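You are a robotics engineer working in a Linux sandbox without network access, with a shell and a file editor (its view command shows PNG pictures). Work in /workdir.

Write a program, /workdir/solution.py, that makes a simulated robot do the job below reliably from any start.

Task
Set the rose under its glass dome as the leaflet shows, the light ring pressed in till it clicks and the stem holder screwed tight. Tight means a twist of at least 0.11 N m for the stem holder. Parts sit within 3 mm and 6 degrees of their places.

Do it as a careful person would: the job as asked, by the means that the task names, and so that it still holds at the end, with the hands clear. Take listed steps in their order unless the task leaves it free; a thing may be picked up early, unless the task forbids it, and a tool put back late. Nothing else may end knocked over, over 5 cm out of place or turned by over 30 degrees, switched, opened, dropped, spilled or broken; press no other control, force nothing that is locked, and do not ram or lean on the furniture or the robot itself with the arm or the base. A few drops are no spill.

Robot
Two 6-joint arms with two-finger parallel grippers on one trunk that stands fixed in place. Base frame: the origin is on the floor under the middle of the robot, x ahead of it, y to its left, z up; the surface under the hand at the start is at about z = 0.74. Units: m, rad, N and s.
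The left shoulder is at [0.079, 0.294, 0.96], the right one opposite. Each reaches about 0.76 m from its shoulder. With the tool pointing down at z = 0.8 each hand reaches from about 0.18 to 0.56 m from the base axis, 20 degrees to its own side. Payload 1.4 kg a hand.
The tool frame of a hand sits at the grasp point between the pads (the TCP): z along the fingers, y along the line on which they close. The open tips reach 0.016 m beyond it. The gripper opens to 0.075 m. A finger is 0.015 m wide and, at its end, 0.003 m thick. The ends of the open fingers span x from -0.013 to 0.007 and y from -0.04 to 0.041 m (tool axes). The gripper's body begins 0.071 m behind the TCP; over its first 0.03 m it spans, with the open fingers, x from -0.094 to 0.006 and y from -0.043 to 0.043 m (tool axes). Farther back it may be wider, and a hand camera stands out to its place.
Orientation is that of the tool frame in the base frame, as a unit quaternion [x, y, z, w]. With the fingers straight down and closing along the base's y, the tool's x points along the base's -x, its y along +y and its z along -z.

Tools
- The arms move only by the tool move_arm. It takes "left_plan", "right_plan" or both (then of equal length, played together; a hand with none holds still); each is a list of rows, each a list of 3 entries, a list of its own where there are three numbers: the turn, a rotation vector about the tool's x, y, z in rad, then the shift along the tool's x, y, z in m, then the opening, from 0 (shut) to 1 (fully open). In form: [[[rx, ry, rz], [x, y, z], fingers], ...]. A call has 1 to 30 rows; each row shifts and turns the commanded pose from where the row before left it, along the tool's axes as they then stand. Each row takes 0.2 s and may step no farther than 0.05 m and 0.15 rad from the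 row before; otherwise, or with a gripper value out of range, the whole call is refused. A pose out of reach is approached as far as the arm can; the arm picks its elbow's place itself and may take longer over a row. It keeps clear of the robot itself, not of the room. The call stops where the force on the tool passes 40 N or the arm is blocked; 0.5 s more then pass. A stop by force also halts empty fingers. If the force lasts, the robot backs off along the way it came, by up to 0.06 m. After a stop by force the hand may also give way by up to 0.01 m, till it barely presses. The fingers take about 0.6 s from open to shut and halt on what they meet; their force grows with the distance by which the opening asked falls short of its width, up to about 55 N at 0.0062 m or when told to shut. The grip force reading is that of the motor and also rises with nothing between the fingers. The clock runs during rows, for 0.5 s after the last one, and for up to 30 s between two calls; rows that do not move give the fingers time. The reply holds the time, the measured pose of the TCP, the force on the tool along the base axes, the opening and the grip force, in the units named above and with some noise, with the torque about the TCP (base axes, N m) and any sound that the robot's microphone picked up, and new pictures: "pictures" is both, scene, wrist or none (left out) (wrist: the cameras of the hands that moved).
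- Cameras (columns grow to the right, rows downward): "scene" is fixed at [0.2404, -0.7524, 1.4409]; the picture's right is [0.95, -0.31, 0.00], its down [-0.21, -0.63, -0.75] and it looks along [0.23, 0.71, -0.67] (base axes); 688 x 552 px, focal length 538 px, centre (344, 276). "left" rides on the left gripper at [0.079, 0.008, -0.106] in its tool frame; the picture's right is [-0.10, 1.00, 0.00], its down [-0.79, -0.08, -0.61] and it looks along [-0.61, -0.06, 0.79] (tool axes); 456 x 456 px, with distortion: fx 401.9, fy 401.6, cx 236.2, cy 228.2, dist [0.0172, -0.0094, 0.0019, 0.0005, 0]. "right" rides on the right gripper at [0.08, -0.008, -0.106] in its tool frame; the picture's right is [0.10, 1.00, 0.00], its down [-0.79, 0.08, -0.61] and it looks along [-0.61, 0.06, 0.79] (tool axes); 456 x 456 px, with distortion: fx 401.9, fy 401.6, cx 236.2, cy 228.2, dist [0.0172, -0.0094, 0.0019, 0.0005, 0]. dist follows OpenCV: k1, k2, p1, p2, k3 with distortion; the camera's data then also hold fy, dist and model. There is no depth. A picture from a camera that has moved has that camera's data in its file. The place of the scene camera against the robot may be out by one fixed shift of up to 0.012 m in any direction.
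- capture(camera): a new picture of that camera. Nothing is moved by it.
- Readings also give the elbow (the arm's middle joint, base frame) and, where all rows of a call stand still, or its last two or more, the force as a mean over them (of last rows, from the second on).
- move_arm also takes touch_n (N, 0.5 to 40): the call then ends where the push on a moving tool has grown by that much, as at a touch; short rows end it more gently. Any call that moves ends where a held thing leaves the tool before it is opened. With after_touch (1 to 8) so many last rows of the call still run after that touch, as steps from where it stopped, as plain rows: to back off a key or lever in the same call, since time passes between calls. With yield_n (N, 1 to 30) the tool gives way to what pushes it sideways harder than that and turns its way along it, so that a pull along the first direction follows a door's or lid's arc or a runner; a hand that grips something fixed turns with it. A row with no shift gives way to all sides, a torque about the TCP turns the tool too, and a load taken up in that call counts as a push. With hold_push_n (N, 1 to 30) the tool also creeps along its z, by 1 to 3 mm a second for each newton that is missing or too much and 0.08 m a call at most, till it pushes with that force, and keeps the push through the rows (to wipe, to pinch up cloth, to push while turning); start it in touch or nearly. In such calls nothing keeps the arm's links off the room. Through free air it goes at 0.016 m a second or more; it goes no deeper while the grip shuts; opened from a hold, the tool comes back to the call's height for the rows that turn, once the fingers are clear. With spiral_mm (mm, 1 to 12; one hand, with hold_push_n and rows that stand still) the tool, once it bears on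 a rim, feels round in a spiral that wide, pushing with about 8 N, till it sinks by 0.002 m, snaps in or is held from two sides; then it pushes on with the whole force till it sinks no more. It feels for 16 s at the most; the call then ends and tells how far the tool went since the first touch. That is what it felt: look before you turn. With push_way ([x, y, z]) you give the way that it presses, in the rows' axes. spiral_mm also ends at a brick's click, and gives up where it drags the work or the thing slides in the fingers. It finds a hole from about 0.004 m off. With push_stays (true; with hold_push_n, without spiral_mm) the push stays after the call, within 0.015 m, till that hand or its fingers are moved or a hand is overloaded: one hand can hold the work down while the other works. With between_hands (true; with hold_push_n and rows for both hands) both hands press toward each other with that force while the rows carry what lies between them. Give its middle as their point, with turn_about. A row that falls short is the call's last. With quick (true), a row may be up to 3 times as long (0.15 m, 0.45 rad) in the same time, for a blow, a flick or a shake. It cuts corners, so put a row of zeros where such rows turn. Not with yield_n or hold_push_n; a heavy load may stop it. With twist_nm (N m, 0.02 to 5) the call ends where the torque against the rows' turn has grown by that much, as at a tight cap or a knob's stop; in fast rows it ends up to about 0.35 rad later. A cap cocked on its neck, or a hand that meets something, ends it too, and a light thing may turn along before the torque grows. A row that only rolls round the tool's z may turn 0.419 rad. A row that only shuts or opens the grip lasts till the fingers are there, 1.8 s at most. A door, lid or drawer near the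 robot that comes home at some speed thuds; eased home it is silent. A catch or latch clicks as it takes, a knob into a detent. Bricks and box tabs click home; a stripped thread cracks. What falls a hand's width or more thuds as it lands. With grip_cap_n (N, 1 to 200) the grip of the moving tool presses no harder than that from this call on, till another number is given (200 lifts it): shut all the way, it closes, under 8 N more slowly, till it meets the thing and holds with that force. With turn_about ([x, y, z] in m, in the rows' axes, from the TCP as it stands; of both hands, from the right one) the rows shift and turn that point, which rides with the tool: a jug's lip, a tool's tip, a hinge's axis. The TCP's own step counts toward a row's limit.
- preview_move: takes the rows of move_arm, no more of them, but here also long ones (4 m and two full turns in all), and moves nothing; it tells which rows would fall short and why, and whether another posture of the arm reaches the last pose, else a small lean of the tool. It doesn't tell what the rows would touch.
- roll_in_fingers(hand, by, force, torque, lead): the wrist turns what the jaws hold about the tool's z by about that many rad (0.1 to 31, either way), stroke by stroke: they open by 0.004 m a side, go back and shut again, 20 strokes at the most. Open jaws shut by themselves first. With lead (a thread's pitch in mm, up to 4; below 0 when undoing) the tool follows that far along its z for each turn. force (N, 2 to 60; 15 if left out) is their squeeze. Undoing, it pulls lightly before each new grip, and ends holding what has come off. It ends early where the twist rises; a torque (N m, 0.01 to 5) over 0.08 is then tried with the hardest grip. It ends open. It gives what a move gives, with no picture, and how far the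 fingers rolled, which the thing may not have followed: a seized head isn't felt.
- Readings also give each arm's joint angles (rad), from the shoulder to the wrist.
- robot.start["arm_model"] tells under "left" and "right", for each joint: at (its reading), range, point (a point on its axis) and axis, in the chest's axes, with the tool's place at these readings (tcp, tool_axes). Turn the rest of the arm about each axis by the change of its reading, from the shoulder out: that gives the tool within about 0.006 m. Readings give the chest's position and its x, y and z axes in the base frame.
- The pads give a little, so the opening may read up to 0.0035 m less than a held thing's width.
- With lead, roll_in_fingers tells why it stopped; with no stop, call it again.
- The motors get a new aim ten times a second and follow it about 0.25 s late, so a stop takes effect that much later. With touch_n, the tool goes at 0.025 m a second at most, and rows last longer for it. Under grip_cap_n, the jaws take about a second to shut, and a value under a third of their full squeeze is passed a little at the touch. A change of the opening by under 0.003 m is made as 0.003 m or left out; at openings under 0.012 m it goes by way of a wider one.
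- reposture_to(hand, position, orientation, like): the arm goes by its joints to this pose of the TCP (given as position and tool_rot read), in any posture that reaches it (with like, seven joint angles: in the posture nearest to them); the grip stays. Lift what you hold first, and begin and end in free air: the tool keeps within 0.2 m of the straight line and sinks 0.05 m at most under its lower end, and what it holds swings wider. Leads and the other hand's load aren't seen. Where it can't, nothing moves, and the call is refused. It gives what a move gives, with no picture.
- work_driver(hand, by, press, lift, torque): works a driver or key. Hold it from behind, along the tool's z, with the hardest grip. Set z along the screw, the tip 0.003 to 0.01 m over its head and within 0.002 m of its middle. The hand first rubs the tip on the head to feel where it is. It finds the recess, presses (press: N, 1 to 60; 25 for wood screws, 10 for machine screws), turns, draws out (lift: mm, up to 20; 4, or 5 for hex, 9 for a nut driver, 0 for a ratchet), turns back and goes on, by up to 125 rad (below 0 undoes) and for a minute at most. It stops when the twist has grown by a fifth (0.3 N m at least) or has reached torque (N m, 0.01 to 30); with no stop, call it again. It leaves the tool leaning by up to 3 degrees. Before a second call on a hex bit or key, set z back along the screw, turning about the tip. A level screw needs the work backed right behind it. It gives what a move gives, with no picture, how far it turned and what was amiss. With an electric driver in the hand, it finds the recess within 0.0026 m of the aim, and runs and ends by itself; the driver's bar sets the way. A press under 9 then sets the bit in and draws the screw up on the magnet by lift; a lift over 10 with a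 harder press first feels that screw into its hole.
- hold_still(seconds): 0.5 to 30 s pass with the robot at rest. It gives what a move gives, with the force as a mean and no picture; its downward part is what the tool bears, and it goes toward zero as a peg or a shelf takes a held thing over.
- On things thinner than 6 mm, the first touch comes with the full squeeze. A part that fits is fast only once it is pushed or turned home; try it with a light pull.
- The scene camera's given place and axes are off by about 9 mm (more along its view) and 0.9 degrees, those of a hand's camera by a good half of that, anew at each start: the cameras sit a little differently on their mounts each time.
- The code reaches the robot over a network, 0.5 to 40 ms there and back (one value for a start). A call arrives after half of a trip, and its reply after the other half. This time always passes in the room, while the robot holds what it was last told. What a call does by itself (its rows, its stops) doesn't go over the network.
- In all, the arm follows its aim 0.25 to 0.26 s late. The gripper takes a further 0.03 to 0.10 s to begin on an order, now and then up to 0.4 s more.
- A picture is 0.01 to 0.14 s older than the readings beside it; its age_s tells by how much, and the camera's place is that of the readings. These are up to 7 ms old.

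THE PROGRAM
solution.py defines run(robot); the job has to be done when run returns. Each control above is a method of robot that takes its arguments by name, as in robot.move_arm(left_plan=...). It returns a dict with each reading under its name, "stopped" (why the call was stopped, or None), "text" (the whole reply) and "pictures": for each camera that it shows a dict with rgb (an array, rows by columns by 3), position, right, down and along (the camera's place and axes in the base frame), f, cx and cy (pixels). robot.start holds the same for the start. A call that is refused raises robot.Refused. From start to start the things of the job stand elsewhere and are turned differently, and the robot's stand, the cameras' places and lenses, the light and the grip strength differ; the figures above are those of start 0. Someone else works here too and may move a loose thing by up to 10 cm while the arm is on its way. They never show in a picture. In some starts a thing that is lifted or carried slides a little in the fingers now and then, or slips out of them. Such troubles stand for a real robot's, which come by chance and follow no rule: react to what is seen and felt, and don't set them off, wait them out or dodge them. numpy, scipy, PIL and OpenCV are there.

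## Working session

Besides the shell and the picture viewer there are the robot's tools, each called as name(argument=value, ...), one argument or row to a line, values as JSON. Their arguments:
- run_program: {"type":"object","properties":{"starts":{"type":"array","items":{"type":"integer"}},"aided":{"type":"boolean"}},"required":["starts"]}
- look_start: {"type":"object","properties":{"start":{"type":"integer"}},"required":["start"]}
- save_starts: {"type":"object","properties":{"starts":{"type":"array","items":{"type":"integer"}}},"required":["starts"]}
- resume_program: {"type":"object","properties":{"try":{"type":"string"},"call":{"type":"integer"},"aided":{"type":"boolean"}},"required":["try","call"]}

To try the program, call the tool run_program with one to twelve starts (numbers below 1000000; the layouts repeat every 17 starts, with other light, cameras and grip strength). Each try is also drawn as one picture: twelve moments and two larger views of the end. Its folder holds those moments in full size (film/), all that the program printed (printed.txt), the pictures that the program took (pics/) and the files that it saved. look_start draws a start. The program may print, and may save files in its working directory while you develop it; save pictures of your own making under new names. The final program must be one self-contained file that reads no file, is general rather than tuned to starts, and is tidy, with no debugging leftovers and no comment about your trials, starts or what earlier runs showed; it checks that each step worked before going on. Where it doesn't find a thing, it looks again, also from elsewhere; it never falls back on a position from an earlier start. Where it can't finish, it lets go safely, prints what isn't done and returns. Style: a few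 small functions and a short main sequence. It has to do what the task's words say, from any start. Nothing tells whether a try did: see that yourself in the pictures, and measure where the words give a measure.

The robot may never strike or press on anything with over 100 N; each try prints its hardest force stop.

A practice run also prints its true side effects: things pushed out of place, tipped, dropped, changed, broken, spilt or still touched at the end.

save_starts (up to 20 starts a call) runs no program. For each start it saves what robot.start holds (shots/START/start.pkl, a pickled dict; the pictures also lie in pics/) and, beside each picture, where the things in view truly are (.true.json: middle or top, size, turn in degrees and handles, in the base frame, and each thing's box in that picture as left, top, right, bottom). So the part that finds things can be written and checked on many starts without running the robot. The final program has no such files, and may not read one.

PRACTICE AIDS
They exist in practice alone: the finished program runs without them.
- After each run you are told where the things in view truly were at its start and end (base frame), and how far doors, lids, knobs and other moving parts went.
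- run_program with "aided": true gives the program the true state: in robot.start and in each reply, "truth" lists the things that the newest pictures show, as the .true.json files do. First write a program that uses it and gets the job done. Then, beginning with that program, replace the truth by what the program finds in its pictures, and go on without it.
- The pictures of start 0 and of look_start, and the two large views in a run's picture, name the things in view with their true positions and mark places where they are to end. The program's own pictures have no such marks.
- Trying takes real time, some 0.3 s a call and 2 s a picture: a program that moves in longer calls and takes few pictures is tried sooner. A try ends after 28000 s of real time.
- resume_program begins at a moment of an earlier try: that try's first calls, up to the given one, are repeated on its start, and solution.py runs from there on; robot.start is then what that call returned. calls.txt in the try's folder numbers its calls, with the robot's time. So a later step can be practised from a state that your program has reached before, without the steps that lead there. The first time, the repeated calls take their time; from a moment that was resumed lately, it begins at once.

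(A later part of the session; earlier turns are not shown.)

```bash
cd /workdir && cat src/c_hand.py src/d_shapes.py src/e_calib.py
```

```text
# ---------------------------------------------------------------- hands

STROKE = 0.075
CAMERA = {"left": nudge([0.0794, 0.0078, -0.1071, -0.4968, -0.5476, 1.6017]),
          "right": nudge([0.0798, -0.0078, -0.1061, -0.5338, -0.4839, 1.4167])}
FINGERTIP = np.array([[7, 0, 16], [7, 2.7, 16], [-3.9, 0, 16], [-16.4, 0, 2.1], [-30.3, 0, -19.3],
                      [7, 7.4, -10.1], [7, 0, -30]]) / 1000
FINGER = np.vstack([FINGERTIP, np.array([[-70, 0, -66], [7, 0, -66], [7, 20, -42], [7, 25, -66]]) / 1000])
BALL = lathe((0, -1), (0.71, -0.71), (1, 0), (0.71, 0.71), (0, 1), n=8) * 1000

# Balls (x, y, z, radius) that cover a finger, the rest of the hand, and the arm in the frames of its joints.
FINGER_BALLS = np.array([[4, 1.5, 13, 3], [-2, 1.5, 12, 3], [3, 3, 0, 4], [-13, 3, 0, 4], [2, 4, -15, 5],
                         [-26, 4, -18, 5], [-1, 8, -35, 9], [-44, 6, -37, 7], [-2, 16, -55, 9],
                         [-65, 8, -52, 9]]) / 1000
HAND_BALLS = np.array([[x, y, -82, 18] for x in (-80, -44, -8) for y in (-29, 0, 29)]
                      + [[-44, 0, z, 33] for z in (-115, -150, -180)]
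                      + [[20, 0, -120, 10], [50, 0, -120, 10], [87, -6, -116, 19], [87, 6, -116, 19]]) / 1000
ARM_BALLS = {2: np.array([[x, 0, 60 * min(1, x / 80), 40] for x in (0, 60, 120, 180, 245)]) / 1000,
             1: np.array([[0, 0, 200, 55]]) / 1000}


def both_fingers(points, width):
    left = points + np.eye(points.shape[1])[1] * width / 2
    return left, left * (1, -1, 1, 1)[:points.shape[1]]


class Hand:
    """One arm. `trim` holds its joint offsets, the shift of its base and that of its camera."""

    def __init__(self, robot, name):
        self.robot, self.name, self.side = robot, name, 1 if name == "left" else -1
        self.trim, self.opening, self.other, self.load, self.finger_sights = np.zeros(15), 1.0, None, None, []
        self.heard = []
        self.note(robot.start)
        self.aim = self.first = self.q

    def note(self, reply):
        self.reply = reply
        rotation = Rotation.from_quat(reply[self.name + "_tool_rot"]).as_matrix()
        self.q = joints_for(self.side, pose(rotation, reply[self.name + "_position"]))
        self.width = reply[self.name + "_gripper_width"]
        self.force = np.array(reply[self.name + "_contact_force"])
        self.heard += [reply["heard"]] if reply.get("heard") else []

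    def frames(self, q, trim=None):
        """Where the joints and the tool truly are at the readings q."""
        trim = self.trim if trim is None else trim
        return at(*trim[6:9]) @ links(self.side, q + trim[:6] + sag(self.side, q))

    def camera(self, q, trim=None):
        trim = self.trim if trim is None else trim
        return self.frames(q, trim)[6] @ CAMERA[self.name] @ nudge(trim[9:])

    @property
    def pose(self):
        return self.frames(self.q)[6]

    def solve(self, T):
        """The readings at which the tool truly is at T, and how much room the joints then have."""
        true = joints_for(self.side, at(*-self.trim[6:9]) @ T)
        q = true - self.trim[:6]
        q = q - sag(self.side, q)
        return q, np.minimum(joint_room(true), joint_room(q))

    def balls(self, q, width):
        """Centres and radii of balls that cover the arm; the four at the fingertips come first."""
        hand = np.vstack([np.stack(both_fingers(FINGER_BALLS, width), 1).reshape(-1, 4), HAND_BALLS])
        frames = self.frames(q)
        groups = {6: hand, **ARM_BALLS}
        return (np.concatenate([apply(frames[joint], balls[:, :3]) for joint, balls in groups.items()], -2),
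                np.concatenate([balls[:, 3] for balls in groups.values()]))

    def rows_to(self, q, pace):
        """Rows that take the aim straight through joint space to q."""
        q = np.clip(q, LOWEST, HIGHEST)
        count = int(np.ceil(max(np.abs(q - self.aim).sum() / 0.14, 1)))
        while True:
            poses = links(self.side, np.linspace(self.aim, q, count + 1))[6]
            steps = inv(poses[:-1]) @ poses[1:]
            if norm(steps[:, :3, 3], axis=1).max() <= pace:
                self.aim = q
                return [[step[3:].tolist(), step[:3].tolist(), self.opening] for step in map(step_of, steps)]
            count += 1

    def play(self, rows, rest=2, **options):
        """Run some rows and then some that stand still, and make sure that the arm has followed them."""
        rows = rows + [[[0, 0, 0], [0, 0, 0], self.opening]] * rest
        for first in range(0, len(rows), 30):
            self.note(self.robot.move_arm(**{self.name + "_plan": rows[first:first + 30]}, **options))
            self.other.note(self.reply)
            behind = norm((self.frames(self.aim)[6] - self.pose)[:3, 3]) if first + 30 >= len(rows) else 0
            if self.reply["stopped"] or "out of reach" in self.reply["text"] or behind > 0.035:
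                self.aim = self.q.copy()
                raise Trouble(self.reply["stopped"] or f"the {self.name} arm fell short")

    def follow(self, path, pace=0.035, rest=2):
        """Run through a list of joint readings."""
        self.play([row for q in path for row in self.rows_to(q, pace)], rest)

    def line(self, start, end):
        """Joint readings along the straight way between two poses."""
        step = step_of(inv(start) @ end)
        count = int(max(norm(step[:3]) / 0.015, norm(step[3:]) / 0.1)) + 1
        path, room = self.solve(np.array([start @ nudge(step * (k + 1) / count) for k in range(count)]))
        if room.min() < 0:
            raise Trouble(f"out of the {self.name} arm's reach")
        return path

    def miss(self, T):
        """The way that is left to the tool pose T: for the foot of what the hand holds, or else for the tool."""
        return apply(T - self.pose, self.load.offset[:3, 3] if self.load else np.zeros(3))

    def settle(self, T, within=0.001):
        """Work off what friction in the joints leaves of the way to T."""
        goal = self.line(T, T)[0]
        for k in range(12):
            if k < 4 and norm(step_of(inv(self.pose) @ T)[3:]) > 0.012:
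                self.follow([self.aim + 0.8 * (goal - self.q)], rest=0)
            elif norm(self.miss(T)) > within:
                self.shift(0.6 * self.miss(T))

    def slide(self, T, pace=0.02, within=0.001):
        """Go straight to T."""
        self.follow(self.line(self.pose, T), pace)
        self.settle(T, within)

    def rise(self, height):
        """Go straight up, so far or as far as the arm can."""
        heights = np.linspace(0, height, 9)
        barred = self.solve(at(z=heights) @ self.pose)[1] < 0.01
        self.slide(at(z=heights[np.argmax(np.r_[barred[1:], True])]) @ self.pose, within=0.003)

    def draw_out(self, height):
        """Go up in small steps that the readings steer, so that what the hand holds does not bind in its seat."""
        T = at(z=height) @ self.pose
        for _ in range(25):
            if self.miss(T)[2] > 0.001:
                self.shift(np.r_[0.45 * self.miss(T)[:2], 0.002])

    def advance(self, start, end, **options):
        """Move the aim by the short way from one pose to another."""
        here, there = self.solve(np.array([start, end]))[0]
        self.play(self.rows_to(self.aim + there - here, 0.02), 0, **options)

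    def shift(self, way):
        self.advance(self.pose, at(*way) @ self.pose)

    def lower(self, T, push=7.0, guided=0.0):
        """Go down to T in small steps until the tool is there, pushes with so many newtons or bends the wrist.

        The readings steer it, but for the last stretch, on which a seat guides it. Gives the height that is left.
        """
        free, forces = self.pose, [self.force[2]] * 2
        for _ in range(90):
            aside, height = self.miss(T)[:2], -self.miss(T)[2]
            bent = norm(step_of(self.pose @ inv(free))[3:5])
            felt = np.array(forces[-2:]) - np.median(forces[:6])
            if height < 0.0005 or felt.min() > push or felt[1] > 2 * push or bent > 0.022:
                break
            steered = height > guided
            step = np.clip(min(abs(height - guided), height) / 4, 0.001, 0.003 if steered else 0.002)
            if steered and norm(aside) > 0.0009 + (height - guided) / 5:
                step = 0.0003
            self.shift(np.r_[0.45 * steered * aside, -step])
            forces.append(self.force[2])
            if height + self.miss(T)[2] > max(0.7 * step, 0.001):
                free = self.pose
            trace(self, T, step)
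        return height

    def open(self, width):
        self.opening = float(np.clip(width / STROKE, 0, 1))
        self.play([], 4)

    def shut(self, force):
        self.opening = 0.0
        self.play([], 8, grip_cap_n=force)

    def pinch(self, width):
        """Hold a soft thing without squashing it: close to a width, anew until the fingers come to rest at it."""
        asked = width - 0.0003
        for _ in range(12):
            self.opening = asked / STROKE
            for _ in range(2):
                with suppress(Trouble):  # the thing gives way at the touch, which reads as losing it
                    self.play([], 4, grip_cap_n=200)
            if abs(self.width - width) < 0.0006:
                return
            asked -= 0.25 * (self.width - width)
            self.open(width + 0.008)
        raise Trouble("the fingers do not come to rest at the width asked")

    def look(self):
        return View(self, self.robot.capture(camera=self.name)["pictures"][self.name])

    def look_from(self, q):
        self.follow([q])
        return self.look()


# ---------------------------------------------------------------- the things on the table

SURE = 40  # the belief above which a thing counts as found


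def leaf(x_side, y_side):
    base, tip = np.array([9.4, 4.1, 1.6]), np.array([35.7, 15.9, 6.2])
    widths = ((0, 0.3), (0.15, 0.75), (0.38, 1), (0.6, 0.85), (0.8, 0.48), (1, 0))
    return np.array([base + (tip - base) * along + np.multiply(edge, wide) for along, wide in widths
                     for edge in ((-4.2, 9.4, 1.8), (4.2, -9.4, 1.8))]) * (x_side, y_side, 1) / 1000


# A way in which a thing can lie on the table: its pose, the turn about the vertical after which it
# looks the same again (degrees), how good it is for putting the thing down, and what it stands in.
# Rests with a merit under 1 are those that a thing comes to by falling.
Rest = namedtuple("Rest", "pose period merit stand", defaults=(1, []))


class Place:
    """A spot where a thing may be, how sure that is, and the sightings of it."""

    def __init__(self, spot, rest, belief=0.0):
        self.spot, self.rest, self.belief, self.sightings = spot, rest, belief, []


class Thing:
    """Something that is recognised by its shape; the first piece's material is what it is sought by.

    A loose thing has `places`; one that is held or built in has a `carrier` and a pose `offset` from it.
    `home` is the place of its stand, if it has one; `mark` is the piece that tells which way it faces.
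    """

    def __init__(self, name, shape, *rests, mark=None):
        self.name, self.shape, self.rests, self.mark = name, shape, rests, mark
        self.places, self.carrier, self.offset, self.home = [], None, None, None
        self.last_seen, self.lost = at(0.45, 0, TABLE), False
        self.grip, self.fitter, self.tries, self.done = None, None, Counter(), False
        self.corners = np.vstack([corners for _, corners in shape])
        lying = np.vstack([corners for _, corners in self.lying(rests[0])])
        self.radius, self.height = norm(lying[:, :2], axis=1).max(), lying[:, 2].max()

    @property
    def place(self):
        return max(self.places, key=lambda place: place.belief, default=None)

    @property
    def known(self):
        rivals = [place.belief for place in self.places if self.lost and place is not self.place]
        return bool(self.carrier or self.places and self.place.belief > max([SURE, *np.multiply(rivals, 1.5)]))

    @property
    def pose(self):
        if self.carrier:
            return self.carrier.pose @ self.offset
        return self.place.spot @ self.place.rest.pose if self.places else self.last_seen

    @property
    def seated(self):
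        """Whether it is on the plinth or in its stand."""
        return isinstance(self.carrier, Thing) or bool(self.places and self.place.rest.stand)

    def forget(self):
        self.last_seen, self.carrier, self.places, self.lost = self.pose, None, [], True

    def in_sight(self, sunk):
        """The shape, less the foot if that is sunk in a stand or a slot."""
        foot = 0.008 if sunk and self.rests[0].stand else 0
        return [(material, np.maximum(corners, (-1, -1, foot))) for material, corners in self.shape]

    def lying(self, rest):
        """The shape as it rests on the table."""
        return [(material, apply(rest.pose, corners)) for material, corners in self.in_sight(rest.stand)] + rest.stand

    def solids(self):
        return [apply(self.pose, corners) for _, corners in self.shape]

    def stand_solids(self):
        return [apply(self.home.spot, corners) for _, corners in self.home.rest.stand] if self.home else []


def level(T, floor=TABLE):
    """The pose on a floor that lies under T and faces the same way."""
    return at(T[0, 3], T[1, 3], floor) @ rz(heading(T[:3, 0]))


def make_things():
    upright, over = np.eye(4), ry(np.pi / 2)
    cap = [(47.85 * np.cos(a), 99.6 + 41.6 * np.sin(a)) for a in np.linspace(0, 1.4, 7)]
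    bloom = (8.7, 47), (16, 51), (19.9, 57), (21.3, 64), (19.4, 72), (16.6, 79), (9.7, 84)
    plate = (18.5, 0), (20, 2), (20, 22), (16, 27)
    things = [
        Thing("plinth", [("marble", lathe((68, 4), (68, 26), (66.8, 27.3), n=72)),
                         ("groove", lathe((46.65, 26.8), n=72)),
                         ("brass", block((-23.3, 23.3), (-60.4, -51.7), (27.3, 35.7))),
                         ("brass", lathe((2.6, 30), (2.6, 52.5), (1.6, 53.5), n=16))], Rest(upright, 360), mark=2),
        Thing("dome", [("brass", lathe((10.6, 151.9), (10.6, 162.4), (6.9, 165))),
                       ("brass", lathe((10.5, 137.4), (10.5, 141.4))), ("brass", lathe((4.6, 141), (4.6, 152), n=16)),
                       ("glass", lathe((47.85, 0), *cap, n=48))], Rest(upright, 0)),
        Thing("ring", [("black", lathe((29.1, 0), (29.1, 11.8), n=48))], Rest(upright, 0)),
        Thing("moss", [("green", lathe((18.9, 0), (18.9, 20.1), (15.2, 24)))],
              Rest(upright, 0), Rest(at(z=0.0189) @ over @ at(z=-0.012), 360, 0.5)),
        Thing("sprig", [("green", lathe((10.5, 0), (10.5, 14.8)))]
              + [("green", leaf(x, y)) for x in (1, -1) for y in (1, -1)], Rest(upright, 180)),
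        Thing("rose", [("red", lathe(*bloom, n=24)), ("green", lathe((1, 0), (2.5, 3), (3, 36), n=16)),
                       ("green", lathe((3, 36), (7, 44), (10, 49), n=16))],
              Rest(at(z=0.021) @ over @ at(z=-0.065), 360), Rest(at(z=0.0205) @ ry(radians(73)) @ at(z=-0.065), 360, 0),
              Rest(at(z=0.085) @ over @ over, 0, 0), mark=1),
        Thing("holder", [("brass", lathe((12.9, 0), (12.9, 10.7))), ("brass", lathe((6.8, 10.7), (6.8, 33.9)))],
              Rest(at(z=0.0118) @ ry(radians(104.5)) @ at(z=-0.014), 360), Rest(upright, 0)),
        Thing("plate", [("brass", np.vstack([block((-half, half), (-1.5, 1.5), (z,)) for half, z in plate]))],
              Rest(at(z=0.012), 180, 1, [("oak", block((-35, 35), (-25, 25), (0, 20)))]),
              Rest(upright, 180, 0.9), Rest(at(z=0.0015) @ over @ rz(-np.pi / 2) @ at(z=-0.0135), 360, 0.3)),
        Thing("rose block", [("hole", lathe((4, 30), n=12)), ("oak", block((-30, 30), (-30, 30), (0, 30)))],
              Rest(upright, 90))]
    return {thing.name: thing for thing in things}


def flat_tops(thing, others):
    """The solids that a thing may have fallen on: its stand, the plinth and the block."""
    tops = [solid for other in [thing, *others] for solid in other.stand_solids()]
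    return tops + [other.solids()[other.name != "plinth"] for other in others if other.name in ("plinth", "rose block")]


def floor_at(point, tops):
    return max([TABLE] + [top[:, 2].max() for top in tops if cv2.pointPolygonTest(
        cv2.convexHull(top[:, :2].astype(np.float32)), point[:2].tolist(), False) > 0])


def blobs(view, shape, floor):
    """Points on a floor at which a patch of a shape's colour has about the right size."""
    material = shape[0][0]
    corners = np.vstack([corners for kind, corners in shape if kind == material])
    mask = cv2.morphologyEx(view.shows(material), cv2.MORPH_CLOSE, disc(2)) * view.clear
    _, _, stats, centres = cv2.connectedComponentsWithStats(mask)
    for area, uv in zip(stats[1:, 4], centres[1:]):
        point = np.r_[view.on_level(uv, floor + corners[:, 2].mean())[:2], floor]
        if area > 10 and norm(point - view.pose[:3, 3]) < 0.6 and norm(point[:2]) < 0.9:
            outlines = view.project(apply(at(*point) @ rz(around(45)[:4]), corners)).astype(np.float32)
            areas = [cv2.contourArea(cv2.convexHull(points)) for points in outlines]
            if 0.2 * min(areas) < area < 1.7 * max(areas):
                yield point


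def coloured(view, T, material, corners, inset=0.2):
    """How much of the inside of a piece shows its colour; what is out of sight counts for less than half."""
    inner = corners[::len(corners) // 20 + 1] * (1 - inset) + corners.mean(0) * inset
    uv = view.project(apply(T, inner))
    return np.where(view.sees(uv), sample(view.shows(material), uv), 0.4).mean(-1)


def rough_spot(view, thing, rest, point):
    """The spot near a point at which the inside of a thing best falls on its colours; in doubt, as it faced before."""
    shifts = np.linspace(-0.25, 0.25, 5) * thing.radius
    x, y, yaw = combinations(shifts, shifts, radians(np.arange(0, max(rest.period, 1), 10)))
    spots = at(*point) @ at(x, y) @ rz(yaw)
    score = sum(coloured(view, spots, *piece) for piece in thing.lying(rest) if piece[0] not in ("groove", "glass"))
    return spots[(score - np.hypot(x, y) + 0.02 * np.cos(yaw - heading(thing.pose[:3, 0]))).argmax()]


def candidates(view, thing, others):
    """Places at which a view has the colour of a thing; one that was lost may have fallen over or on something."""
    tops = flat_tops(thing, others) if thing.lost else []
    for rest in (rest for rest in thing.rests if rest.merit == 1 or thing.lost):
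        for floor in {TABLE, *(top[:, 2].max() for top in tops if not rest.stand)}:
            for point in blobs(view, thing.lying(rest), floor):
                taken = any(norm(other.pose[:3, 3] - point) < 0.8 * other.radius for other in others if not other.carrier)
                if floor > TABLE and floor == floor_at(point, tops) or floor == TABLE and not taken:
                    yield rest, point


def track(view, thing, others, slack=2.0):
    """Weigh a thing's possible places by a view; the fit of the likeliest, if the view confirms it.

    slack is how far off the camera may be, in mm.
    """
    def fit_at(spot, rest):
        near = norm(spot[:2, 3] - view.pose[:2, 3])
        hiding = [solid for other in others if other.name != "dome" for solid in other.solids()
                  if (norm(solid[:, :2].mean(0) - view.pose[:2, 3]) < near or other.carrier is thing)
                  and solid[:, 2].max() > spot[2, 3] + 0.001]
        spread = (10 + slack, 10 + slack, slack, slack / 4, slack / 4, 12 if rest.period else 0.01)
        return Fit([view], thing.lying(rest), spot, spread, (14, 10, 6, 4, 3), hiding)

    def confirms(fit):
        return fit.share > 0.55 and fit.count > 20 and fit.whole > 0.3

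    fits = {place: fit_at(place.spot, place.rest) for place in thing.places}
    for rest, point in candidates(view, thing, others):
        if not thing.lost and any(confirms(fit) and fit.share > 0.9 and norm(fit.pose[:3, 3] - point) < thing.radius
                                  for fit in fits.values()):
            continue
        spot = rough_spot(view, thing, rest, point)
        for fit in (fit_at(spot @ rz(yaw), rest) for yaw in ((0, np.pi) if rest.merit < 1 and rest.period == 360 else (0,))):
            new = Place(level(fit.pose, point[2]), rest)
            same = [place for place in fits if place.rest is rest and alike(place, new.spot, slack)]
            if confirms(fit) and (not same or fit.count > fits[same[0]].count):
                fits[same[0] if same else new] = fit
    for place, fit in fits.items():
        rivals = [rival for rival in fits.values() if norm(rival.pose[:2, 3] - fit.pose[:2, 3]) < thing.radius]
        if confirms(fit) and all(fit.count * fit.share > 0.97 * rival.count * rival.share for rival in rivals):
            plain = not thing.mark or coloured(view, fit.pose, *thing.lying(place.rest)[thing.mark], 0.4) > 0.58
            place.belief = max(place.belief, min(place.belief + fit.count * fit.share ** 3, 300 if plain else SURE))
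            place.sightings.append(Sighting(view, fit, thing.radius))
            if plain or place.belief <= SURE:
                place.spot = level(fit.pose, place.spot[2, 3])
        elif fit.whole > 0.6:
            place.belief *= 0.25 if fit.share < 0.4 else 0.7
    ranked = sorted((place for place in fits if place.belief > 3), key=lambda place: -place.belief)
    thing.places = [place for k, place in enumerate(ranked)
                    if not any(better.rest is place.rest and alike(better, place.spot, 0) for better in ranked[:k])]
    if thing.known:
        thing.last_seen, thing.home = thing.pose, thing.place if thing.place.rest.stand else thing.home
    return fits[thing.place] if thing.places and confirms(fits[thing.place]) else None


def alike(place, spot, slack):
    """Whether a spot is the same as a place, but for the error of the camera."""
    period = radians(place.rest.period or 1)
    turned = (heading(spot[:3, 0]) - heading(place.spot[:3, 0]) + period / 2) % period - period / 2
    return norm(spot[:3, 3] - place.spot[:3, 3]) < 0.014 + slack * 0.002 and abs(turned) < 0.3
# ---------------------------------------------------------------- calibration

TRIM_SPREAD = np.r_[radians([1, 1, 1, 4, 3, 3]), 0.02, 0.02, 0.015, 0.004, 0.004, 0.005, radians([0.3] * 3)]


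class Sighting:
    """A fitted pose in a camera's frame, with weights for how far it can be trusted."""

    def __init__(self, view, fit, radius):
        self.hand, self.q, self.seen = view.hand, view.q, inv(view.pose) @ fit.free
        ray = np.r_[inv(self.seen)[:3, 3], 0, 0, 0]
        floor = np.diag([0.0006] * 3 + [0.004] * 3) ** 2 + np.outer(ray, ray) * (norm(ray) / radius / 1500) ** 2
        self.weight = np.linalg.cholesky(inv(inv(fit.information + np.eye(6)) + floor)).T


def sight_fingers(view):
    """Note where the camera has the two fingertips."""
    view.clear[:] = 1
    shape = [("finger", tip) for tip in both_fingers(FINGERTIP, view.width)]
    fit = Fit([view], shape, view.hand.frames(view.q)[6], (5, 5, 5, 0.2, 0.2, 0.2), (30, 22, 14, 8, 5, 3, 3))
    if fit.count > 50:
        view.hand.finger_sights.append(Sighting(view, fit, 0.05))
    view.place()


def weighted_misses(errors, sightings, periods=None):
    """Shift and turn of each of some poses, weighted as its sighting says."""
    if periods is not None:
        errors = errors @ rz(-np.round(heading(errors[:, :3, 0]) / periods) * periods)
    steps = np.c_[errors[:, :3, 3], Rotation.from_matrix(errors[:, :3, :3]).as_rotvec()]
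    return np.einsum("nij,nj->ni", [sighting.weight for sighting in sightings], steps).ravel()


def calibrate(hands, places):
    """Find the trims of the hands, and the places, that best explain all sightings."""
    def misses(x):
        spots, out, priors = x[15 * len(hands):].reshape(-1, 3), [], []
        spots = at(spots[:, 0], spots[:, 1], TABLE) @ rz(spots[:, 2])
        for hand, trim in zip(hands, x[:15 * len(hands)].reshape(-1, 15)):
            pairs = [(k, s) for k, place in enumerate(places) for s in place.sightings if s.hand is hand]
            if pairs:
                index, sightings = map(list, zip(*pairs))
                seen = hand.camera(np.array([s.q for s in sightings]), trim) @ [s.seen for s in sightings]
                periods = radians([places[k].rest.period or 1e-3 for k in index])
                out.append(weighted_misses(inv(seen) @ spots[index], sightings, periods))
            if hand.finger_sights:
                seen = CAMERA[hand.name] @ nudge(trim[9:]) @ [s.seen for s in hand.finger_sights]
                out.append(weighted_misses(inv(seen), hand.finger_sights))
            drift = hand.frames(hand.first, trim)[6] - links(hand.side, hand.first)[6]
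            priors += [trim / TRIM_SPREAD, drift[:3, 3] / 0.006]
        priors = np.concatenate(priors + [(x - start)[15 * len(hands):]])
        return np.concatenate(out + [priors]), len(priors)

    x = start = np.concatenate([hand.trim for hand in hands]
                               + [(*place.spot[:2, 3], heading(place.spot[:3, 0])) for place in places])
    for tolerance in (30, 6, 2.5):
        miss, firm = misses(x)
        slope = np.array([(misses(x + 1e-6 * e)[0] - miss) / 1e-6 for e in np.eye(len(x))]).T
        step = np.zeros(len(x))
        for _ in range(6):
            weight = 1 / (1 + ((miss + slope @ step) / tolerance) ** 2)
            weight[-firm:] = 1
            step = -np.linalg.solve(slope.T @ (slope * weight[:, None]), slope.T @ (weight * miss))
        x = x + step
    for hand, trim in zip(hands, x[:15 * len(hands)].reshape(-1, 15)):
        hand.trim = trim
    for place, (px, py, yaw) in zip(places, x[15 * len(hands):].reshape(-1, 3)):
        place.spot = at(px, py, TABLE) @ rz(yaw)
```

```bash
cd /workdir && cat src/f_map.py src/g_bench.py src/h_plan.py
```

```text
# ---------------------------------------------------------------- obstacles

CELL, CORNER, CELLS = 0.003, np.array([0.0, -0.75]), (330, 500)
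GROUND = np.stack(np.meshgrid(*[CORNER[k] + CELL * np.arange(CELLS[k]) for k in (0, 1)], indexing="ij"), -1)


def cells_of(points):
    """Column and row in the maps."""
    return ((points[..., :2] - CORNER) / CELL)[..., ::-1]


def read(image, points):
    column, row = np.moveaxis(np.round(cells_of(points)).astype(int), -1, 0)
    return image[..., np.clip(row, 0, CELLS[0] - 1), np.clip(column, 0, CELLS[1] - 1)]


def table_top(views):
    """Which cells lie on the table."""
    votes = np.zeros(CELLS)
    for view in views:
        uv = view.project(np.dstack([GROUND, np.full(CELLS, TABLE)]))
        votes += sample((view.shows("table") - np.float32(0.4)) * view.clear, uv)
    bare = cv2.morphologyEx((votes > 0).astype(np.uint8), cv2.MORPH_OPEN, disc(4))
    _, labels, stats, _ = cv2.connectedComponentsWithStats(bare)
    top = np.zeros(CELLS, np.uint8)
    fill(top, np.argwhere(labels == 1 + stats[1:, 4].argmax())[:, ::-1], 1)
    return top


def backwards(top):
    """The way from the table's front edge to its back."""
    front = GROUND[top > 0][norm(GROUND[top > 0], axis=1).argmin()]
    return front / norm(front)


def clutter_heights(views, solids, top):
    """How high strange things stand on the table at the most, by carving away all that shows wood."""
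    region = np.zeros(CELLS, np.uint8)
    fill(region, cells_of(np.vstack([GROUND[top > 0], GROUND[top > 0] + 0.3 * backwards(top)])), 1)
    ballots = []
    for view in views:
        known = np.zeros_like(view.clear)
        for solid in solids + view.solids:
            if ((solid - view.pose[:3, 3]) @ view.pose[:3, 2]).min() > 0.02:
                fill(known, view.project(solid), 1)
        ballots.append(np.where(view.shows("wood"), -2.5, np.where(cv2.dilate(known, disc(5)), -0.01, 1)) * view.clear)
    heights, solid = np.zeros(CELLS, np.float32), cv2.erode(region, disc(3)) > 0
    levels = (0.006, 0.02, 0.035, 0.05, 0.07, 0.09, 0.12, 0.15, 0.19, 0.23, 0.28)
    for height, above in zip(levels, levels[1:]):
        points = np.c_[GROUND[solid], np.full(solid.sum(), TABLE + height)]
        solid[solid] = sum(sample(ballot, view.project(points)) for view, ballot in zip(views, ballots)) >= 0
        solid = cv2.morphologyEx(solid.astype(np.uint8), cv2.MORPH_OPEN, disc(2)) > 0
        heights[cv2.dilate(solid.astype(np.uint8), disc(1)) > 0] = TABLE + above
    return heights


class Obstacles:
    """A map of heights that tells how far points are from what stands on the table."""
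    RINGS = (0, 1, 2, 3, 5, 7, 10, 14, 20, 28)

    def __init__(self, clutter, solids):
        heights = clutter.copy()
        heights[(GROUND[..., 0] < 0.163) & (np.abs(GROUND[..., 1]) < 0.43)] = 0.865
        heights[norm(np.abs(GROUND) - shoulder(1)[:2], axis=-1) < 0.068] = 1.0
        for solid in solids:
            footprint = np.zeros(CELLS, np.uint8)
            fill(footprint, cells_of(solid), 1)
            heights = np.maximum(heights, footprint * np.float32(solid[:, 2].max()))
        layers = [heights]
        for grown in np.diff(self.RINGS):
            layers.append(cv2.dilate(layers[-1], disc(grown)))
        self.layers = np.array(layers)

    def distance(self, points):
        across = np.convolve(self.RINGS, (0.5, 0.5))[:-1] * CELL
        above = np.maximum(points[..., 2] - read(self.layers, points), 0)
        return np.minimum(np.hypot(across.reshape((-1,) + (1,) * (points.ndim - 1)), above).min(0), 0.09)


# ---------------------------------------------------------------- looking and moving about

PARKED = np.array([0.6, -0.3, 0.4, -0.1, 0, 0])

# Tool poses of the first look round: outward turn of the arm, reach, height, tilt and roll.
STATIONS = [(15, 0.25, 0.98, 5, 0), (15, 0.37, 0.98, 15, -35), (0, 0.44, 0.98, 15, -35), (-15, 0.44, 0.98, 15, -35),
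            (0, 0.44, 0.98, 15, 35), (0, 0.37, 0.98, 5, 35), (-15, 0.25, 0.98, 15, 70), (-15, 0.25, 0.98, 5, 105),
            (-30, 0.37, 0.95, 15, 35), (-60, 0.25, 0.98, 15, 70), (0, 0.37, 0.98, 5, -105), (30, 0.25, 0.95, 5, -105)]


def station(hand, outward, reach, height, tilt, roll):
    return hand.solve(at(*shoulder(hand.side)[:2], height) @ rz(radians(outward) * hand.side) @ at(reach)
                      @ pointing(radians(roll) * hand.side, radians(tilt)))[0]


def parked(hand):
    return PARKED * (hand.side, 1, 1, 1, 1, 1)


def is_parked(hand):
    return np.abs(hand.q - parked(hand)).max() < 0.1


def postures_facing(hand, target, distances):
    """Joint readings at which a hand's camera has a point in sight, ahead of the fingers."""
    yaw, tilt, side, distance = combinations(around(15), radians(np.arange(-20, 51, 10)), radians([-20, 0, 20]), distances)
    facing = pointing(yaw, tilt) @ rx(side) @ CAMERA[hand.name]
    facing[:, :3, 3] = target
    q, room = hand.solve(facing @ at(0, 0.17 * distance, -distance) @ inv(CAMERA[hand.name]))
    return q[room > 0.08], distance[room > 0.08]


def gaps(hand, q, width, obstacles, leeway=0.0):
    """The free space round the fingers, and round the rest of an arm, at some joint readings."""
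    centres, radii = hand.balls(q, width)
    free, height = obstacles.distance(centres), centres[..., 2] - TABLE
    free[..., :20] += 0.003 + leeway
    height[..., :4] += 0.005
    gap = np.minimum(free, height) - radii
    return gap[..., :20].min(-1), gap[..., 20:].min(-1)


def gap_to_arm(hand, points, radii=0):
    """The free space between an arm as it stands and each of some sets of points or balls."""
    centres, own = hand.balls(hand.q, hand.width)
    return ((cdist(points.reshape(-1, 3), centres) - own).min(1).reshape(points.shape[:-1]) - radii).min(-1)


def least_gap(hand, q, obstacles):
    return np.minimum(np.minimum(*gaps(hand, q, hand.width, obstacles)),
                      gap_to_arm(hand.other, *hand.balls(q, hand.width)) - 0.045)


def calibrate_hand(hand, views, plinth):
    """Calibrate a hand on the plinth, from some views and from more that it takes high above the table."""
    for view in views[1::3]:
        sight_fingers(view)
    calibrate([hand], [])
    for view in views:
        view.place()
        track(view, plinth, [], 20)
    for _ in range(3):
        q, distance = postures_facing(hand, plinth.pose[:3, 3], np.arange(0.25, 0.5, 0.03))
        centres, radii = hand.balls(q, STROKE)
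        high = ((centres[..., 2] - radii).min(1) > 0.925) & (norm(centres[..., :2], axis=-1).max(1) < 0.66)
        high &= (centres[:, :36, 0].min(1) > 0.17) & (q[:, 2] < 0.7)
        q, distance = q[high], distance[high] + RANDOM.uniform(0, 0.02, high.sum())
        chosen, weighted = [distance.argmin()], q * (2, 1, 1, 1.5, 1.5, 1)
        for _ in range(5):
            chosen.append((cdist(weighted, weighted[chosen]).min(1) - 6 * distance).argmax())
        views += [hand.look_from(posture) for posture in sorted(q[chosen], key=lambda posture: posture[5])]
        sighted = [view for view in views[-6:] if track(view, plinth, [], 20)]
        if len(sighted) >= 4:
            calibrate([hand], [plinth.place])
            misses = [hand.camera(s.q) @ s.seen[:, 3] - plinth.pose[:, 3] for s in plinth.place.sightings]
            if np.percentile(norm(misses, axis=1), 70) < 0.005:
                plinth.last_seen, plinth.places = plinth.pose, []
                return
            plinth.place.sightings, hand.trim[:9] = [], 0
    plinth.places = []
    raise Trouble(f"the {hand.name} camera did not get a steady sight of the plinth")


class Bench:
    """Both hands, and all that is known about the table."""

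    def __init__(self, robot):
        left, right = self.hands = Hand(robot, "left"), Hand(robot, "right")
        left.other, right.other = right, left
        self.things = make_things()
        self.plinth, self.top, self.clutter = self.things["plinth"], np.zeros(CELLS), np.zeros(CELLS, np.float32)

    def survey(self):
        """Look over the table with each hand, calibrate both and map what stands there."""
        views = []
        for hand in self.hands:
            hand.other.follow([parked(hand.other)])
            own = [hand.look_from(station(hand, *where)) for where in STATIONS]
            calibrate_hand(hand, own, self.plinth)
            views += own
        for view in views:
            view.place()
        self.top = table_top(views)
        for view in views:
            self.study(view)
        calibrate(self.hands, [thing.place for thing in self.known()])
        for view in views:
            view.place()
        self.clutter = clutter_heights(views, self.solids(), self.top)

    def known(self, *without):
        return [thing for thing in self.things.values() if thing.known and thing not in without]

    def solids(self, *without):
        """All known things that no hand holds, and their stands."""
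        return ([solid for thing in self.known(*without) if thing.carrier not in self.hands for solid in thing.solids()]
                + [solid for thing in self.things.values() for solid in thing.stand_solids()])

    def obstacles(self, *without):
        return Obstacles(self.clutter, self.solids(*without))

    def study(self, view):
        """Bring the places of all loose things up to date; the plate stands with its face to the front."""
        for thing in self.things.values():
            if not thing.carrier:
                track(view, thing, self.known(thing))
        plate = self.things["plate"]
        for place in plate.places:
            unsure = place.rest.stand or plate.lost and lean(place.rest.pose) < 1
            if unsure and place.spot[:2, 1] @ backwards(self.top) < 0:
                place.spot = place.spot @ rz(np.pi)
        view.solids = self.solids()

    def travel(self, hand, goal):
        """Take an arm to some joint readings, rising and drawing back as far as things in the way ask for."""
        def corners(q):
            T = hand.frames(q)[6]
            up, back = combinations((0.03, 0.07, 0.12, 0.16), (0, 0.07, 0.14))
            raised, room = hand.solve(at(-back * np.cos(q[0]), -back * np.sin(q[0]), up) @ T)
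            folded = [np.clip(q + np.multiply(k, (0, -1, 0.5, 0, 0, 0)), LOWEST + 0.1, HIGHEST - 0.1) for k in (0.3, 0.7)]
            return np.vstack([q, raised[room > 0.03], folded, np.r_[q[0], PARKED[1:]], np.r_[q[0], -0.3, -0.1, -0.1, 0, 0]])

        def way(start, end, count):
            q = np.linspace(*np.broadcast_arrays(start, end), count)
            if not heavy:
                return q, 0
            tools = hand.frames(q)[6]
            upright = rz(heading((tools @ hand.load.offset)[..., :3, 0])) @ inv(hand.load.offset)
            upright[..., :3, 3] = tools[..., :3, 3]
            q, room = hand.solve(upright)
            return q, (room < 0.02).any(0)

        def cost(start, end, count):
            q, barred = way(start, end, count)
            gap, strain = least_gap(hand, q, obstacles) - barred, 0
            if hand.load:
                T = hand.frames(q)[6] @ hand.load.offset
                points = apply(T, hand.load.corners[::len(hand.load.corners) // 100 + 1])
                gap = np.minimum(gap, np.minimum(obstacles.distance(points), points[..., 2] - TABLE).min(-1))
                strain = (T[..., 2, 3] - TABLE).mean(0) * 6
            danger = np.maximum(1 - gap / 0.035, 0) ** 3 + 3 * (gap < 0.004)
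            return norm((end - start) * (1, 1, 1, 0.6, 0.5, 0.3), axis=-1) + 4 * danger.max(0) + 8 * danger.mean(0) + strain, gap.min(0)

        if joint_room(goal) < -0.02:
            raise Trouble(f"out of the {hand.name} arm's reach")
        obstacles, first, last, heavy = self.obstacles(), corners(hand.q), corners(goal), hand.load and hand.load.name in HEAVY
        (out, _), (over, gap), (down, _) = cost(hand.q, first, 8), cost(first[:, None], last, 30), cost(last, goal, 8)
        i, j = np.unravel_index((0.4 * out[:, None] + over + 0.4 * down).argmin(), over.shape)
        if gap[i, j] <= 0:
            raise Trouble(f"no free way for the {hand.name} arm")
        for start, end in pairwise([hand.q] + [first[i]] * int(i > 0) + [last[j]] + [goal] * int(j > 0)):
            hand.follow(way(start, end, 2 + int(heavy and np.abs(end - start).sum() / 0.1 or 0))[0][1:], 0.02 if hand.load else 0.035)

    def park(self, hand):
        if not is_parked(hand):
            self.travel(hand, parked(hand))
        if not hand.load and hand.opening < 1:
            hand.open(STROKE)

    def viewpoint(self, hand, target, distance, shun=(), elevation=0.8):
        """Joint readings with a free sight of a point, from another side than the cameras at `shun`."""
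        obstacles, (q, far) = self.obstacles(), postures_facing(hand, target, distance + np.arange(0, 0.2, 0.035))
        cameras = hand.camera(q)
        way = (cameras[:, :3, 3] - target) / norm(cameras[:, :3, 3] - target, axis=1, keepdims=True)
        sight = target + way[:, None] * np.linspace(0.05, distance, 12)[:, None]
        score = 60 * (np.minimum(gap_to_arm(hand.other, sight), 0.025) + np.minimum(obstacles.distance(sight).min(1), 0.01)) - 4 * far
        score -= np.abs(np.arcsin(way[:, 2]) - elevation) + 0.1 * np.abs(q[:, 4:]).sum(1) + 0.7 * np.abs(cameras[:, 2, 0])
        for eye in shun:
            score -= 2.5 * (way @ (eye - target) / norm(eye - target)) ** 4
        free = (least_gap(hand, q, obstacles) > 0.03) & (gap_to_arm(hand.other, *hand.balls(q, hand.width)) > 0.085)
        if not free.any():
            raise Trouble(f"no viewpoint for the {hand.name} camera")
        return q[free][score[free].argmax()]

    def look_at(self, hand, target, distance=0.24, **wishes):
        self.travel(hand, self.viewpoint(hand, target, distance, **wishes))
        return hand.look()

    def find(self, thing):
        """Search the table for a thing, from changing sides, beginning where it was last seen."""
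        spots = GROUND[25::50, 25::50][self.top[25::50, 25::50] > 0]
        spots = spots[cdist(spots, [shoulder(1)[:2], shoulder(-1)[:2]]).min(1) < 0.72]
        last, eyes = thing.last_seen[:2, 3], []
        for k, spot in enumerate([last] * 3 + sorted(spots, key=lambda spot: norm(spot - last))[:14]):
            if k > 4 and thing.places and thing.place.belief > 3 * SURE:
                thing.places = [thing.place]
            if thing.known:
                return
            thing.lost = thing.lost or thing.grip is not None
            spot = thing.pose[:2, 3] if thing.places and k % 3 else spot
            hand = self.hands[int(spot[1] < 0.15 * (-1) ** k)]
            with suppress(Trouble):
                self.park(hand.other)
                view = self.look_at(hand, np.r_[spot, TABLE + 0.7 * thing.height], 0.27, shun=eyes[-3:], elevation=1.0)
                eyes.append(view.pose[:3, 3])
                self.study(view)
        if not thing.known:
            raise Trouble(f"the {thing.name} is nowhere to be seen")

    def confirm(self, thing):
        """Look whether a loose thing still stands where it was seen, and find it if not."""
        if thing.known and not thing.carrier:
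            hand = self.hands[int(thing.pose[1, 3] < 0)]
            with suppress(Trouble):
                self.park(hand.other)
                view = self.look_at(hand, thing.pose[:3, 3] + (0, 0, 0.7 * thing.height), 0.27)
                thing.place.belief = SURE
                self.study(view)
        self.find(thing)


# ---------------------------------------------------------------- choosing grips and ways

class Grip:
    """A tool pose on a part: the pads close on its axis at a height, from a yaw and with a tilt,
    and the tips reach `depth` beyond it; it may be rolled, or set off along the yaw (mm and degrees)."""

    def __init__(self, height, width, opening, yaw, tilt, merit=1.0, depth=5, roll=0, ahead=0):
        self.pose = (rz(radians(yaw)) @ at(ahead / 1000, 0, height / 1000) @ pointing(0, radians(tilt))
                     @ rz(radians(roll)) @ at(-0.002, 0, depth / 1000 - 0.016))
        self.width, self.opening, self.merit = width / 1000, opening / 1000, merit


class Handling:
    """How a part is handled: the turn in degrees that leaves it the same, the squeeze, its seat on
    the plinth, the heights above that (mm) at which it is lined up, and its grips. `push` is the force
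    at which it counts as caught; a part with a `gap` is held at that width."""

    def __init__(self, period, force, seat, stages, grips, push=4, gap=0.0):
        self.turns, self.force, self.seat, self.grips = rz(around(period)), force, seat, grips
        self.push, self.gap = push, gap
        *self.stages, self.entry, self.proud = np.array(stages) / 1000
        self.lift = max(self.stages[0], 0.03)
        self.stages = [height for height in self.stages if height < 0.1]


def easy(tilt, best=10):
    return 1 - abs(tilt - best) / 120


TILTS = (-15, 0, 15, 25, 35, 42, 47, 52)
HEAVY, SOFT = ("plinth", "dome"), ("moss", "sprig", "rose")
HANDLING = {
    "plinth": Handling(360, 55, None, (30, 0, 0),
                       [Grip(44, 5, 30, yaw, tilt, easy(2 * tilt, 0)) for yaw in range(0, 360, 20) for tilt in (0, 15, 30, 42, 52)]),
    "ring": Handling(15, 15, at(z=0.024), (42, 4, 1), [Grip(10, 58, 75, 0, tilt, easy(tilt)) for tilt in TILTS]),
    "moss": Handling(15, 4, at(z=0.024), (43, 29, 0), [Grip(19, 38, 56, 0, tilt, easy(tilt)) for tilt in TILTS]
                     + [Grip(17, 38, 56, 0, tilt, 0.3) for tilt in (-42, -90, 90, -120, 120)]),
    "holder": Handling(15, 30, at(z=0.048), (22, 5, 4),
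                       [Grip(25, 13.5, 36, 0, tilt, 0.5 if tilt else 1) for tilt in (0, 30, -33, -40, 48, 55, 62, 70, 85, 105)]
                       + [Grip(6, 25.8, 44, 0, tilt, 0.45) for tilt in (-70, -90, -105, -125, 125, 140, 150)]
                       + [Grip(6, 25.8, 46, 0, 140, 0.15, roll=roll) for roll in (-30, 30)]
                       + [Grip(17, 34, 50, 0, tilt, 0.15, 3, roll) for tilt in (95, 110) for roll in (-90, 90)]),
    "sprig": Handling(180, 9, at(z=0.059), (36, 23, 0),
                      [Grip(13, 20.7, 42, yaw, tilt, easy(tilt) * (1 if min(yaw, 180 - yaw) < 25 else 0.5))
                       for yaw in range(0, 180, 20) for tilt in TILTS], gap=0.0199),
    "rose": Handling(15, 5, at(z=0.060), (38, 22, 0),
                     [Grip(62, 40, 62, 0, tilt, easy(abs(tilt), 62))
                      for tilt in (-140, -130, -110, -90, -70, -55, -45, 50, 56, 62, 68, 74, 90, 110, 130, 140)]),
    "dome": Handling(15, 55, at(z=0.021), (152, 64, 18, 8, 0),
                     [Grip(158, 21, 50, 0, tilt, easy(tilt, 50), 6 + tilt / 10) for tilt in (20, 30, 40, 50, 60, 70)]),
    "plate": Handling(360, 15, at(0, -0.056, 0.029), (24, 7, 0),
                      [Grip(19, 40, 54, 90, tilt, 1 if tilt > 45 else 0.8) for tilt in (48, 54, 30, 15, 0)]
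                      + [Grip(13, 40, 54, 90, tilt, 0.4, 3.5 - abs(tilt - 90) / 10) for tilt in (54, 70, 90, 110, 125)]
                      + [Grip(13, 40, 54, 90, tilt, 0.3, 2.5, 180) for tilt in (70, 90, 110)]
                      + [Grip(13, 27, 41, 90, 90, 0.3, 2.5, roll) for roll in (-90, 90)], push=8)}
FLANGE_GRIP = Grip(9, 25.8, 50, 0, 0)


def seats_with(thing, grip):
    """Whether a part can be put in its seat with a grip: the holder is turned, and the plate passes the dome."""
    least, most = {"holder": (-1, 5), "sprig": (-1, 43), "plate": (45, 75)}.get(thing.name, (-1, 180))
    return least < 180 - np.degrees(lean(grip.pose)) < most


def ease(hand, thing, poses, grip, obstacles):
    """How well a hand can hold a thing at and above some poses, for each of its turns: 0 to 1."""
    handling = HANDLING[thing.name]
    beside_dome = thing.name == "plate" and poses[..., 2, 3].min() > TABLE + 0.022  # closer than the map can tell
    askew = thing.name == "rose" or isinstance(thing.carrier, Thing)
    tools = poses[..., None, :, :] @ handling.turns @ grip.pose
    score = np.maximum(1 - np.abs(tools[..., 2, 1]) * (1.8 if askew else 3.5), 0)
    for height in (0, handling.lift):
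        q, room = hand.solve(at(z=height) @ tools[score > 0])
        marks = np.clip((room - 0.02) / 0.3, 0, 1) * (1 - 0.12 * np.abs(q[:, 4:]).sum(1))
        fingers, rest = gaps(hand, q[marks > 0], grip.opening, obstacles, 0.01 * beside_dome)
        marks[marks > 0] *= np.clip(fingers / 0.008, 0, 1) ** 0.7 * np.clip((rest - 0.002) / 0.025, 0, 1) ** 0.7
        score[score > 0] = np.minimum(score[score > 0], marks)
    return score


def access(bench, thing, *without):
    """How well a thing could be taken with the best grip, if some others were out of the way."""
    obstacles = bench.obstacles(thing, *without)
    return max(grip.merit * ease(hand, thing, thing.pose, grip, obstacles).max()
               for hand in bench.hands for grip in HANDLING[thing.name].grips)


def free_spots(bench, thing, step):
    """Spots on the table where a thing fits, and how roomy and far from the edges they are: 0 to 1."""
    def depth(region):
        return cv2.distanceTransform(region.astype(np.uint8), cv2.DIST_L2, 5)[::step, ::step] * CELL

    spare = depth((bench.obstacles(thing).layers[0] == 0) & (bench.top > 0)) - thing.radius
    spots = GROUND[::step, ::step]
    reach = np.minimum(*[norm(spots - shoulder(side)[:2], axis=-1) for side in (1, -1)])
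    good = (spare > 0.008) & (reach < 0.58) & (np.abs(spots[..., 1]) < 0.45)
    return at(*spots[good].T, TABLE), np.minimum(spare[good] / 0.03, 1) * np.minimum(depth(bench.top)[good] / 0.16, 1)


def stopovers(bench, thing):
    """Where a thing can be put down on its way: the pose it is let go in, the one it ends in, and their merit."""
    spots, room = free_spots(bench, thing, 9)
    best = np.argsort(0.5 * norm(spots[:, :2, 3] - (0.38, 0), axis=1) - room)[:80:2]
    let_go, ends, merits = [], [], []
    for rest in (rest for rest in thing.rests if rest.merit and not rest.stand):
        tipped = thing.name == "holder" and not rest.period
        for yaw in around(30)[:12 if tipped or rest.period else 1]:
            ends.append(spots[best] @ rz(yaw) @ rest.pose)
            let_go.append(ends[-1] @ at(z=0.0034) @ ry(0.26) if tipped else ends[-1])
            merits.append(rest.merit * room[best])
    return np.concatenate(let_go), np.concatenate(ends), np.concatenate(merits)


def plan(bench, thing, goals):
    """The next move of a thing towards any of some poses, by way of the table if need be.

    Gives the hand, the grip, the poses at which the thing is taken and let go, and whether that is a goal.
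    """
    handling, obstacles = HANDLING[thing.name], bench.obstacles(thing)
    if thing.carrier in bench.hands:
        options, taking = [(thing.carrier, thing.grip)], np.ones((1, 1))
    else:
        options = [(hand, grip) for hand in bench.hands for grip in handling.grips]
        taking = np.array([grip.merit * 0.7 ** thing.tries[hand, grip] * ease(hand, thing, thing.pose, grip, obstacles)
                           for hand, grip in options])

    def seating(options):
        return np.array([ease(hand, thing, goals, grip, obstacles).max(-1) * seats_with(thing, grip) for hand, grip in options])

    targets, worth = goals, seating(options)
    if (taking.max(1) * worth.max(1)).max() < 0.06:
        let_go, ends, merit = stopovers(bench, thing)
        everyone = [(hand, grip) for hand in bench.hands for grip in handling.grips]
        putting = np.array([ease(hand, thing, let_go, grip, obstacles).max(-1) for hand, grip in everyone]) * merit
        picking = np.array([ease(hand, thing, ends, grip, obstacles).max(-1) * grip.merit for hand, grip in everyone])
        onward = last = seating(everyone).max(1)
        for _ in range(2):
            value = putting * 0.15 * (picking * onward[:, None]).max(0)
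            onward = np.maximum(last, value.max(1))
        targets, worth = np.concatenate([goals, let_go]), np.c_[worth, value[[everyone.index(o) for o in options]]]
    total = taking.max(1)[:, None] * worth
    if not total.any():
        raise Trouble(f"no way to move the {thing.name}")
    k, target = np.unravel_index(total.argmax(), total.shape)
    hand, grip = options[k]
    landing = targets[target] @ handling.turns[ease(hand, thing, targets[target], grip, obstacles).argmax()]
    return hand, grip, thing.pose @ handling.turns[taking[k].argmax()], landing, target < len(goals)


ORDER = ["ring", "moss", "holder", "sprig", "rose", "dome", "plate"]


def choose_site(bench):
    """Poses for the plinth at which the hands can best fit all the parts, the nearer the better."""
    plinth, (spots, merit) = bench.plinth, free_spots(bench, bench.plinth, 5)
    spots, merit = np.concatenate([[at(*plinth.pose[:3, 3])], spots]), np.r_[1, merit]
    farther = cdist(spots[:, :2, 3], [shoulder(1)[:2], shoulder(-1)[:2]]).max(1)
    merit *= np.exp(-2 * norm(spots[:, :3, 3] - plinth.pose[:3, 3], axis=1) - 7 * np.maximum(farther - 0.48, 0))
    yaws = heading(plinth.pose[:3, 0]) + around(15)
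    score = merit[:, None] * (0.85 + 0.15 * np.cos(around(15)))
    for name in ("holder", "plate", "dome", "rose", "ring", "moss"):
        best = np.argsort(-score.max(1))[:400 if name == "holder" else 60]
        spots, score, part, handling = spots[best], score[best], bench.things[name], HANDLING[name]
        obstacles = bench.obstacles(plinth, *[bench.things[other] for other in ORDER[:ORDER.index(name) + 1]])
        seats = spots[:, None] @ rz(yaws if name == "plate" else yaws[:1]) @ handling.seat
        marks = 0
        for hand in bench.hands:
            for grip in (grip for grip in handling.grips if seats_with(part, grip)):
                taking = max(grip.merit * ease(hand, part, part.pose, grip, obstacles).max(), 0.08 * grip.merit)
                seating = ease(hand, part, seats, grip, obstacles)
                marks = np.maximum(marks, seating.mean(-1) ** 1.5 if name == "holder" else taking * seating.max(-1))
        score = score * marks
    if not score.any():
        raise Trouble("no room for the plinth within reach")
    k, yaw = np.nonzero(score > 0.85 * score.max())
    return spots[k] @ rz(yaws[yaw])
```

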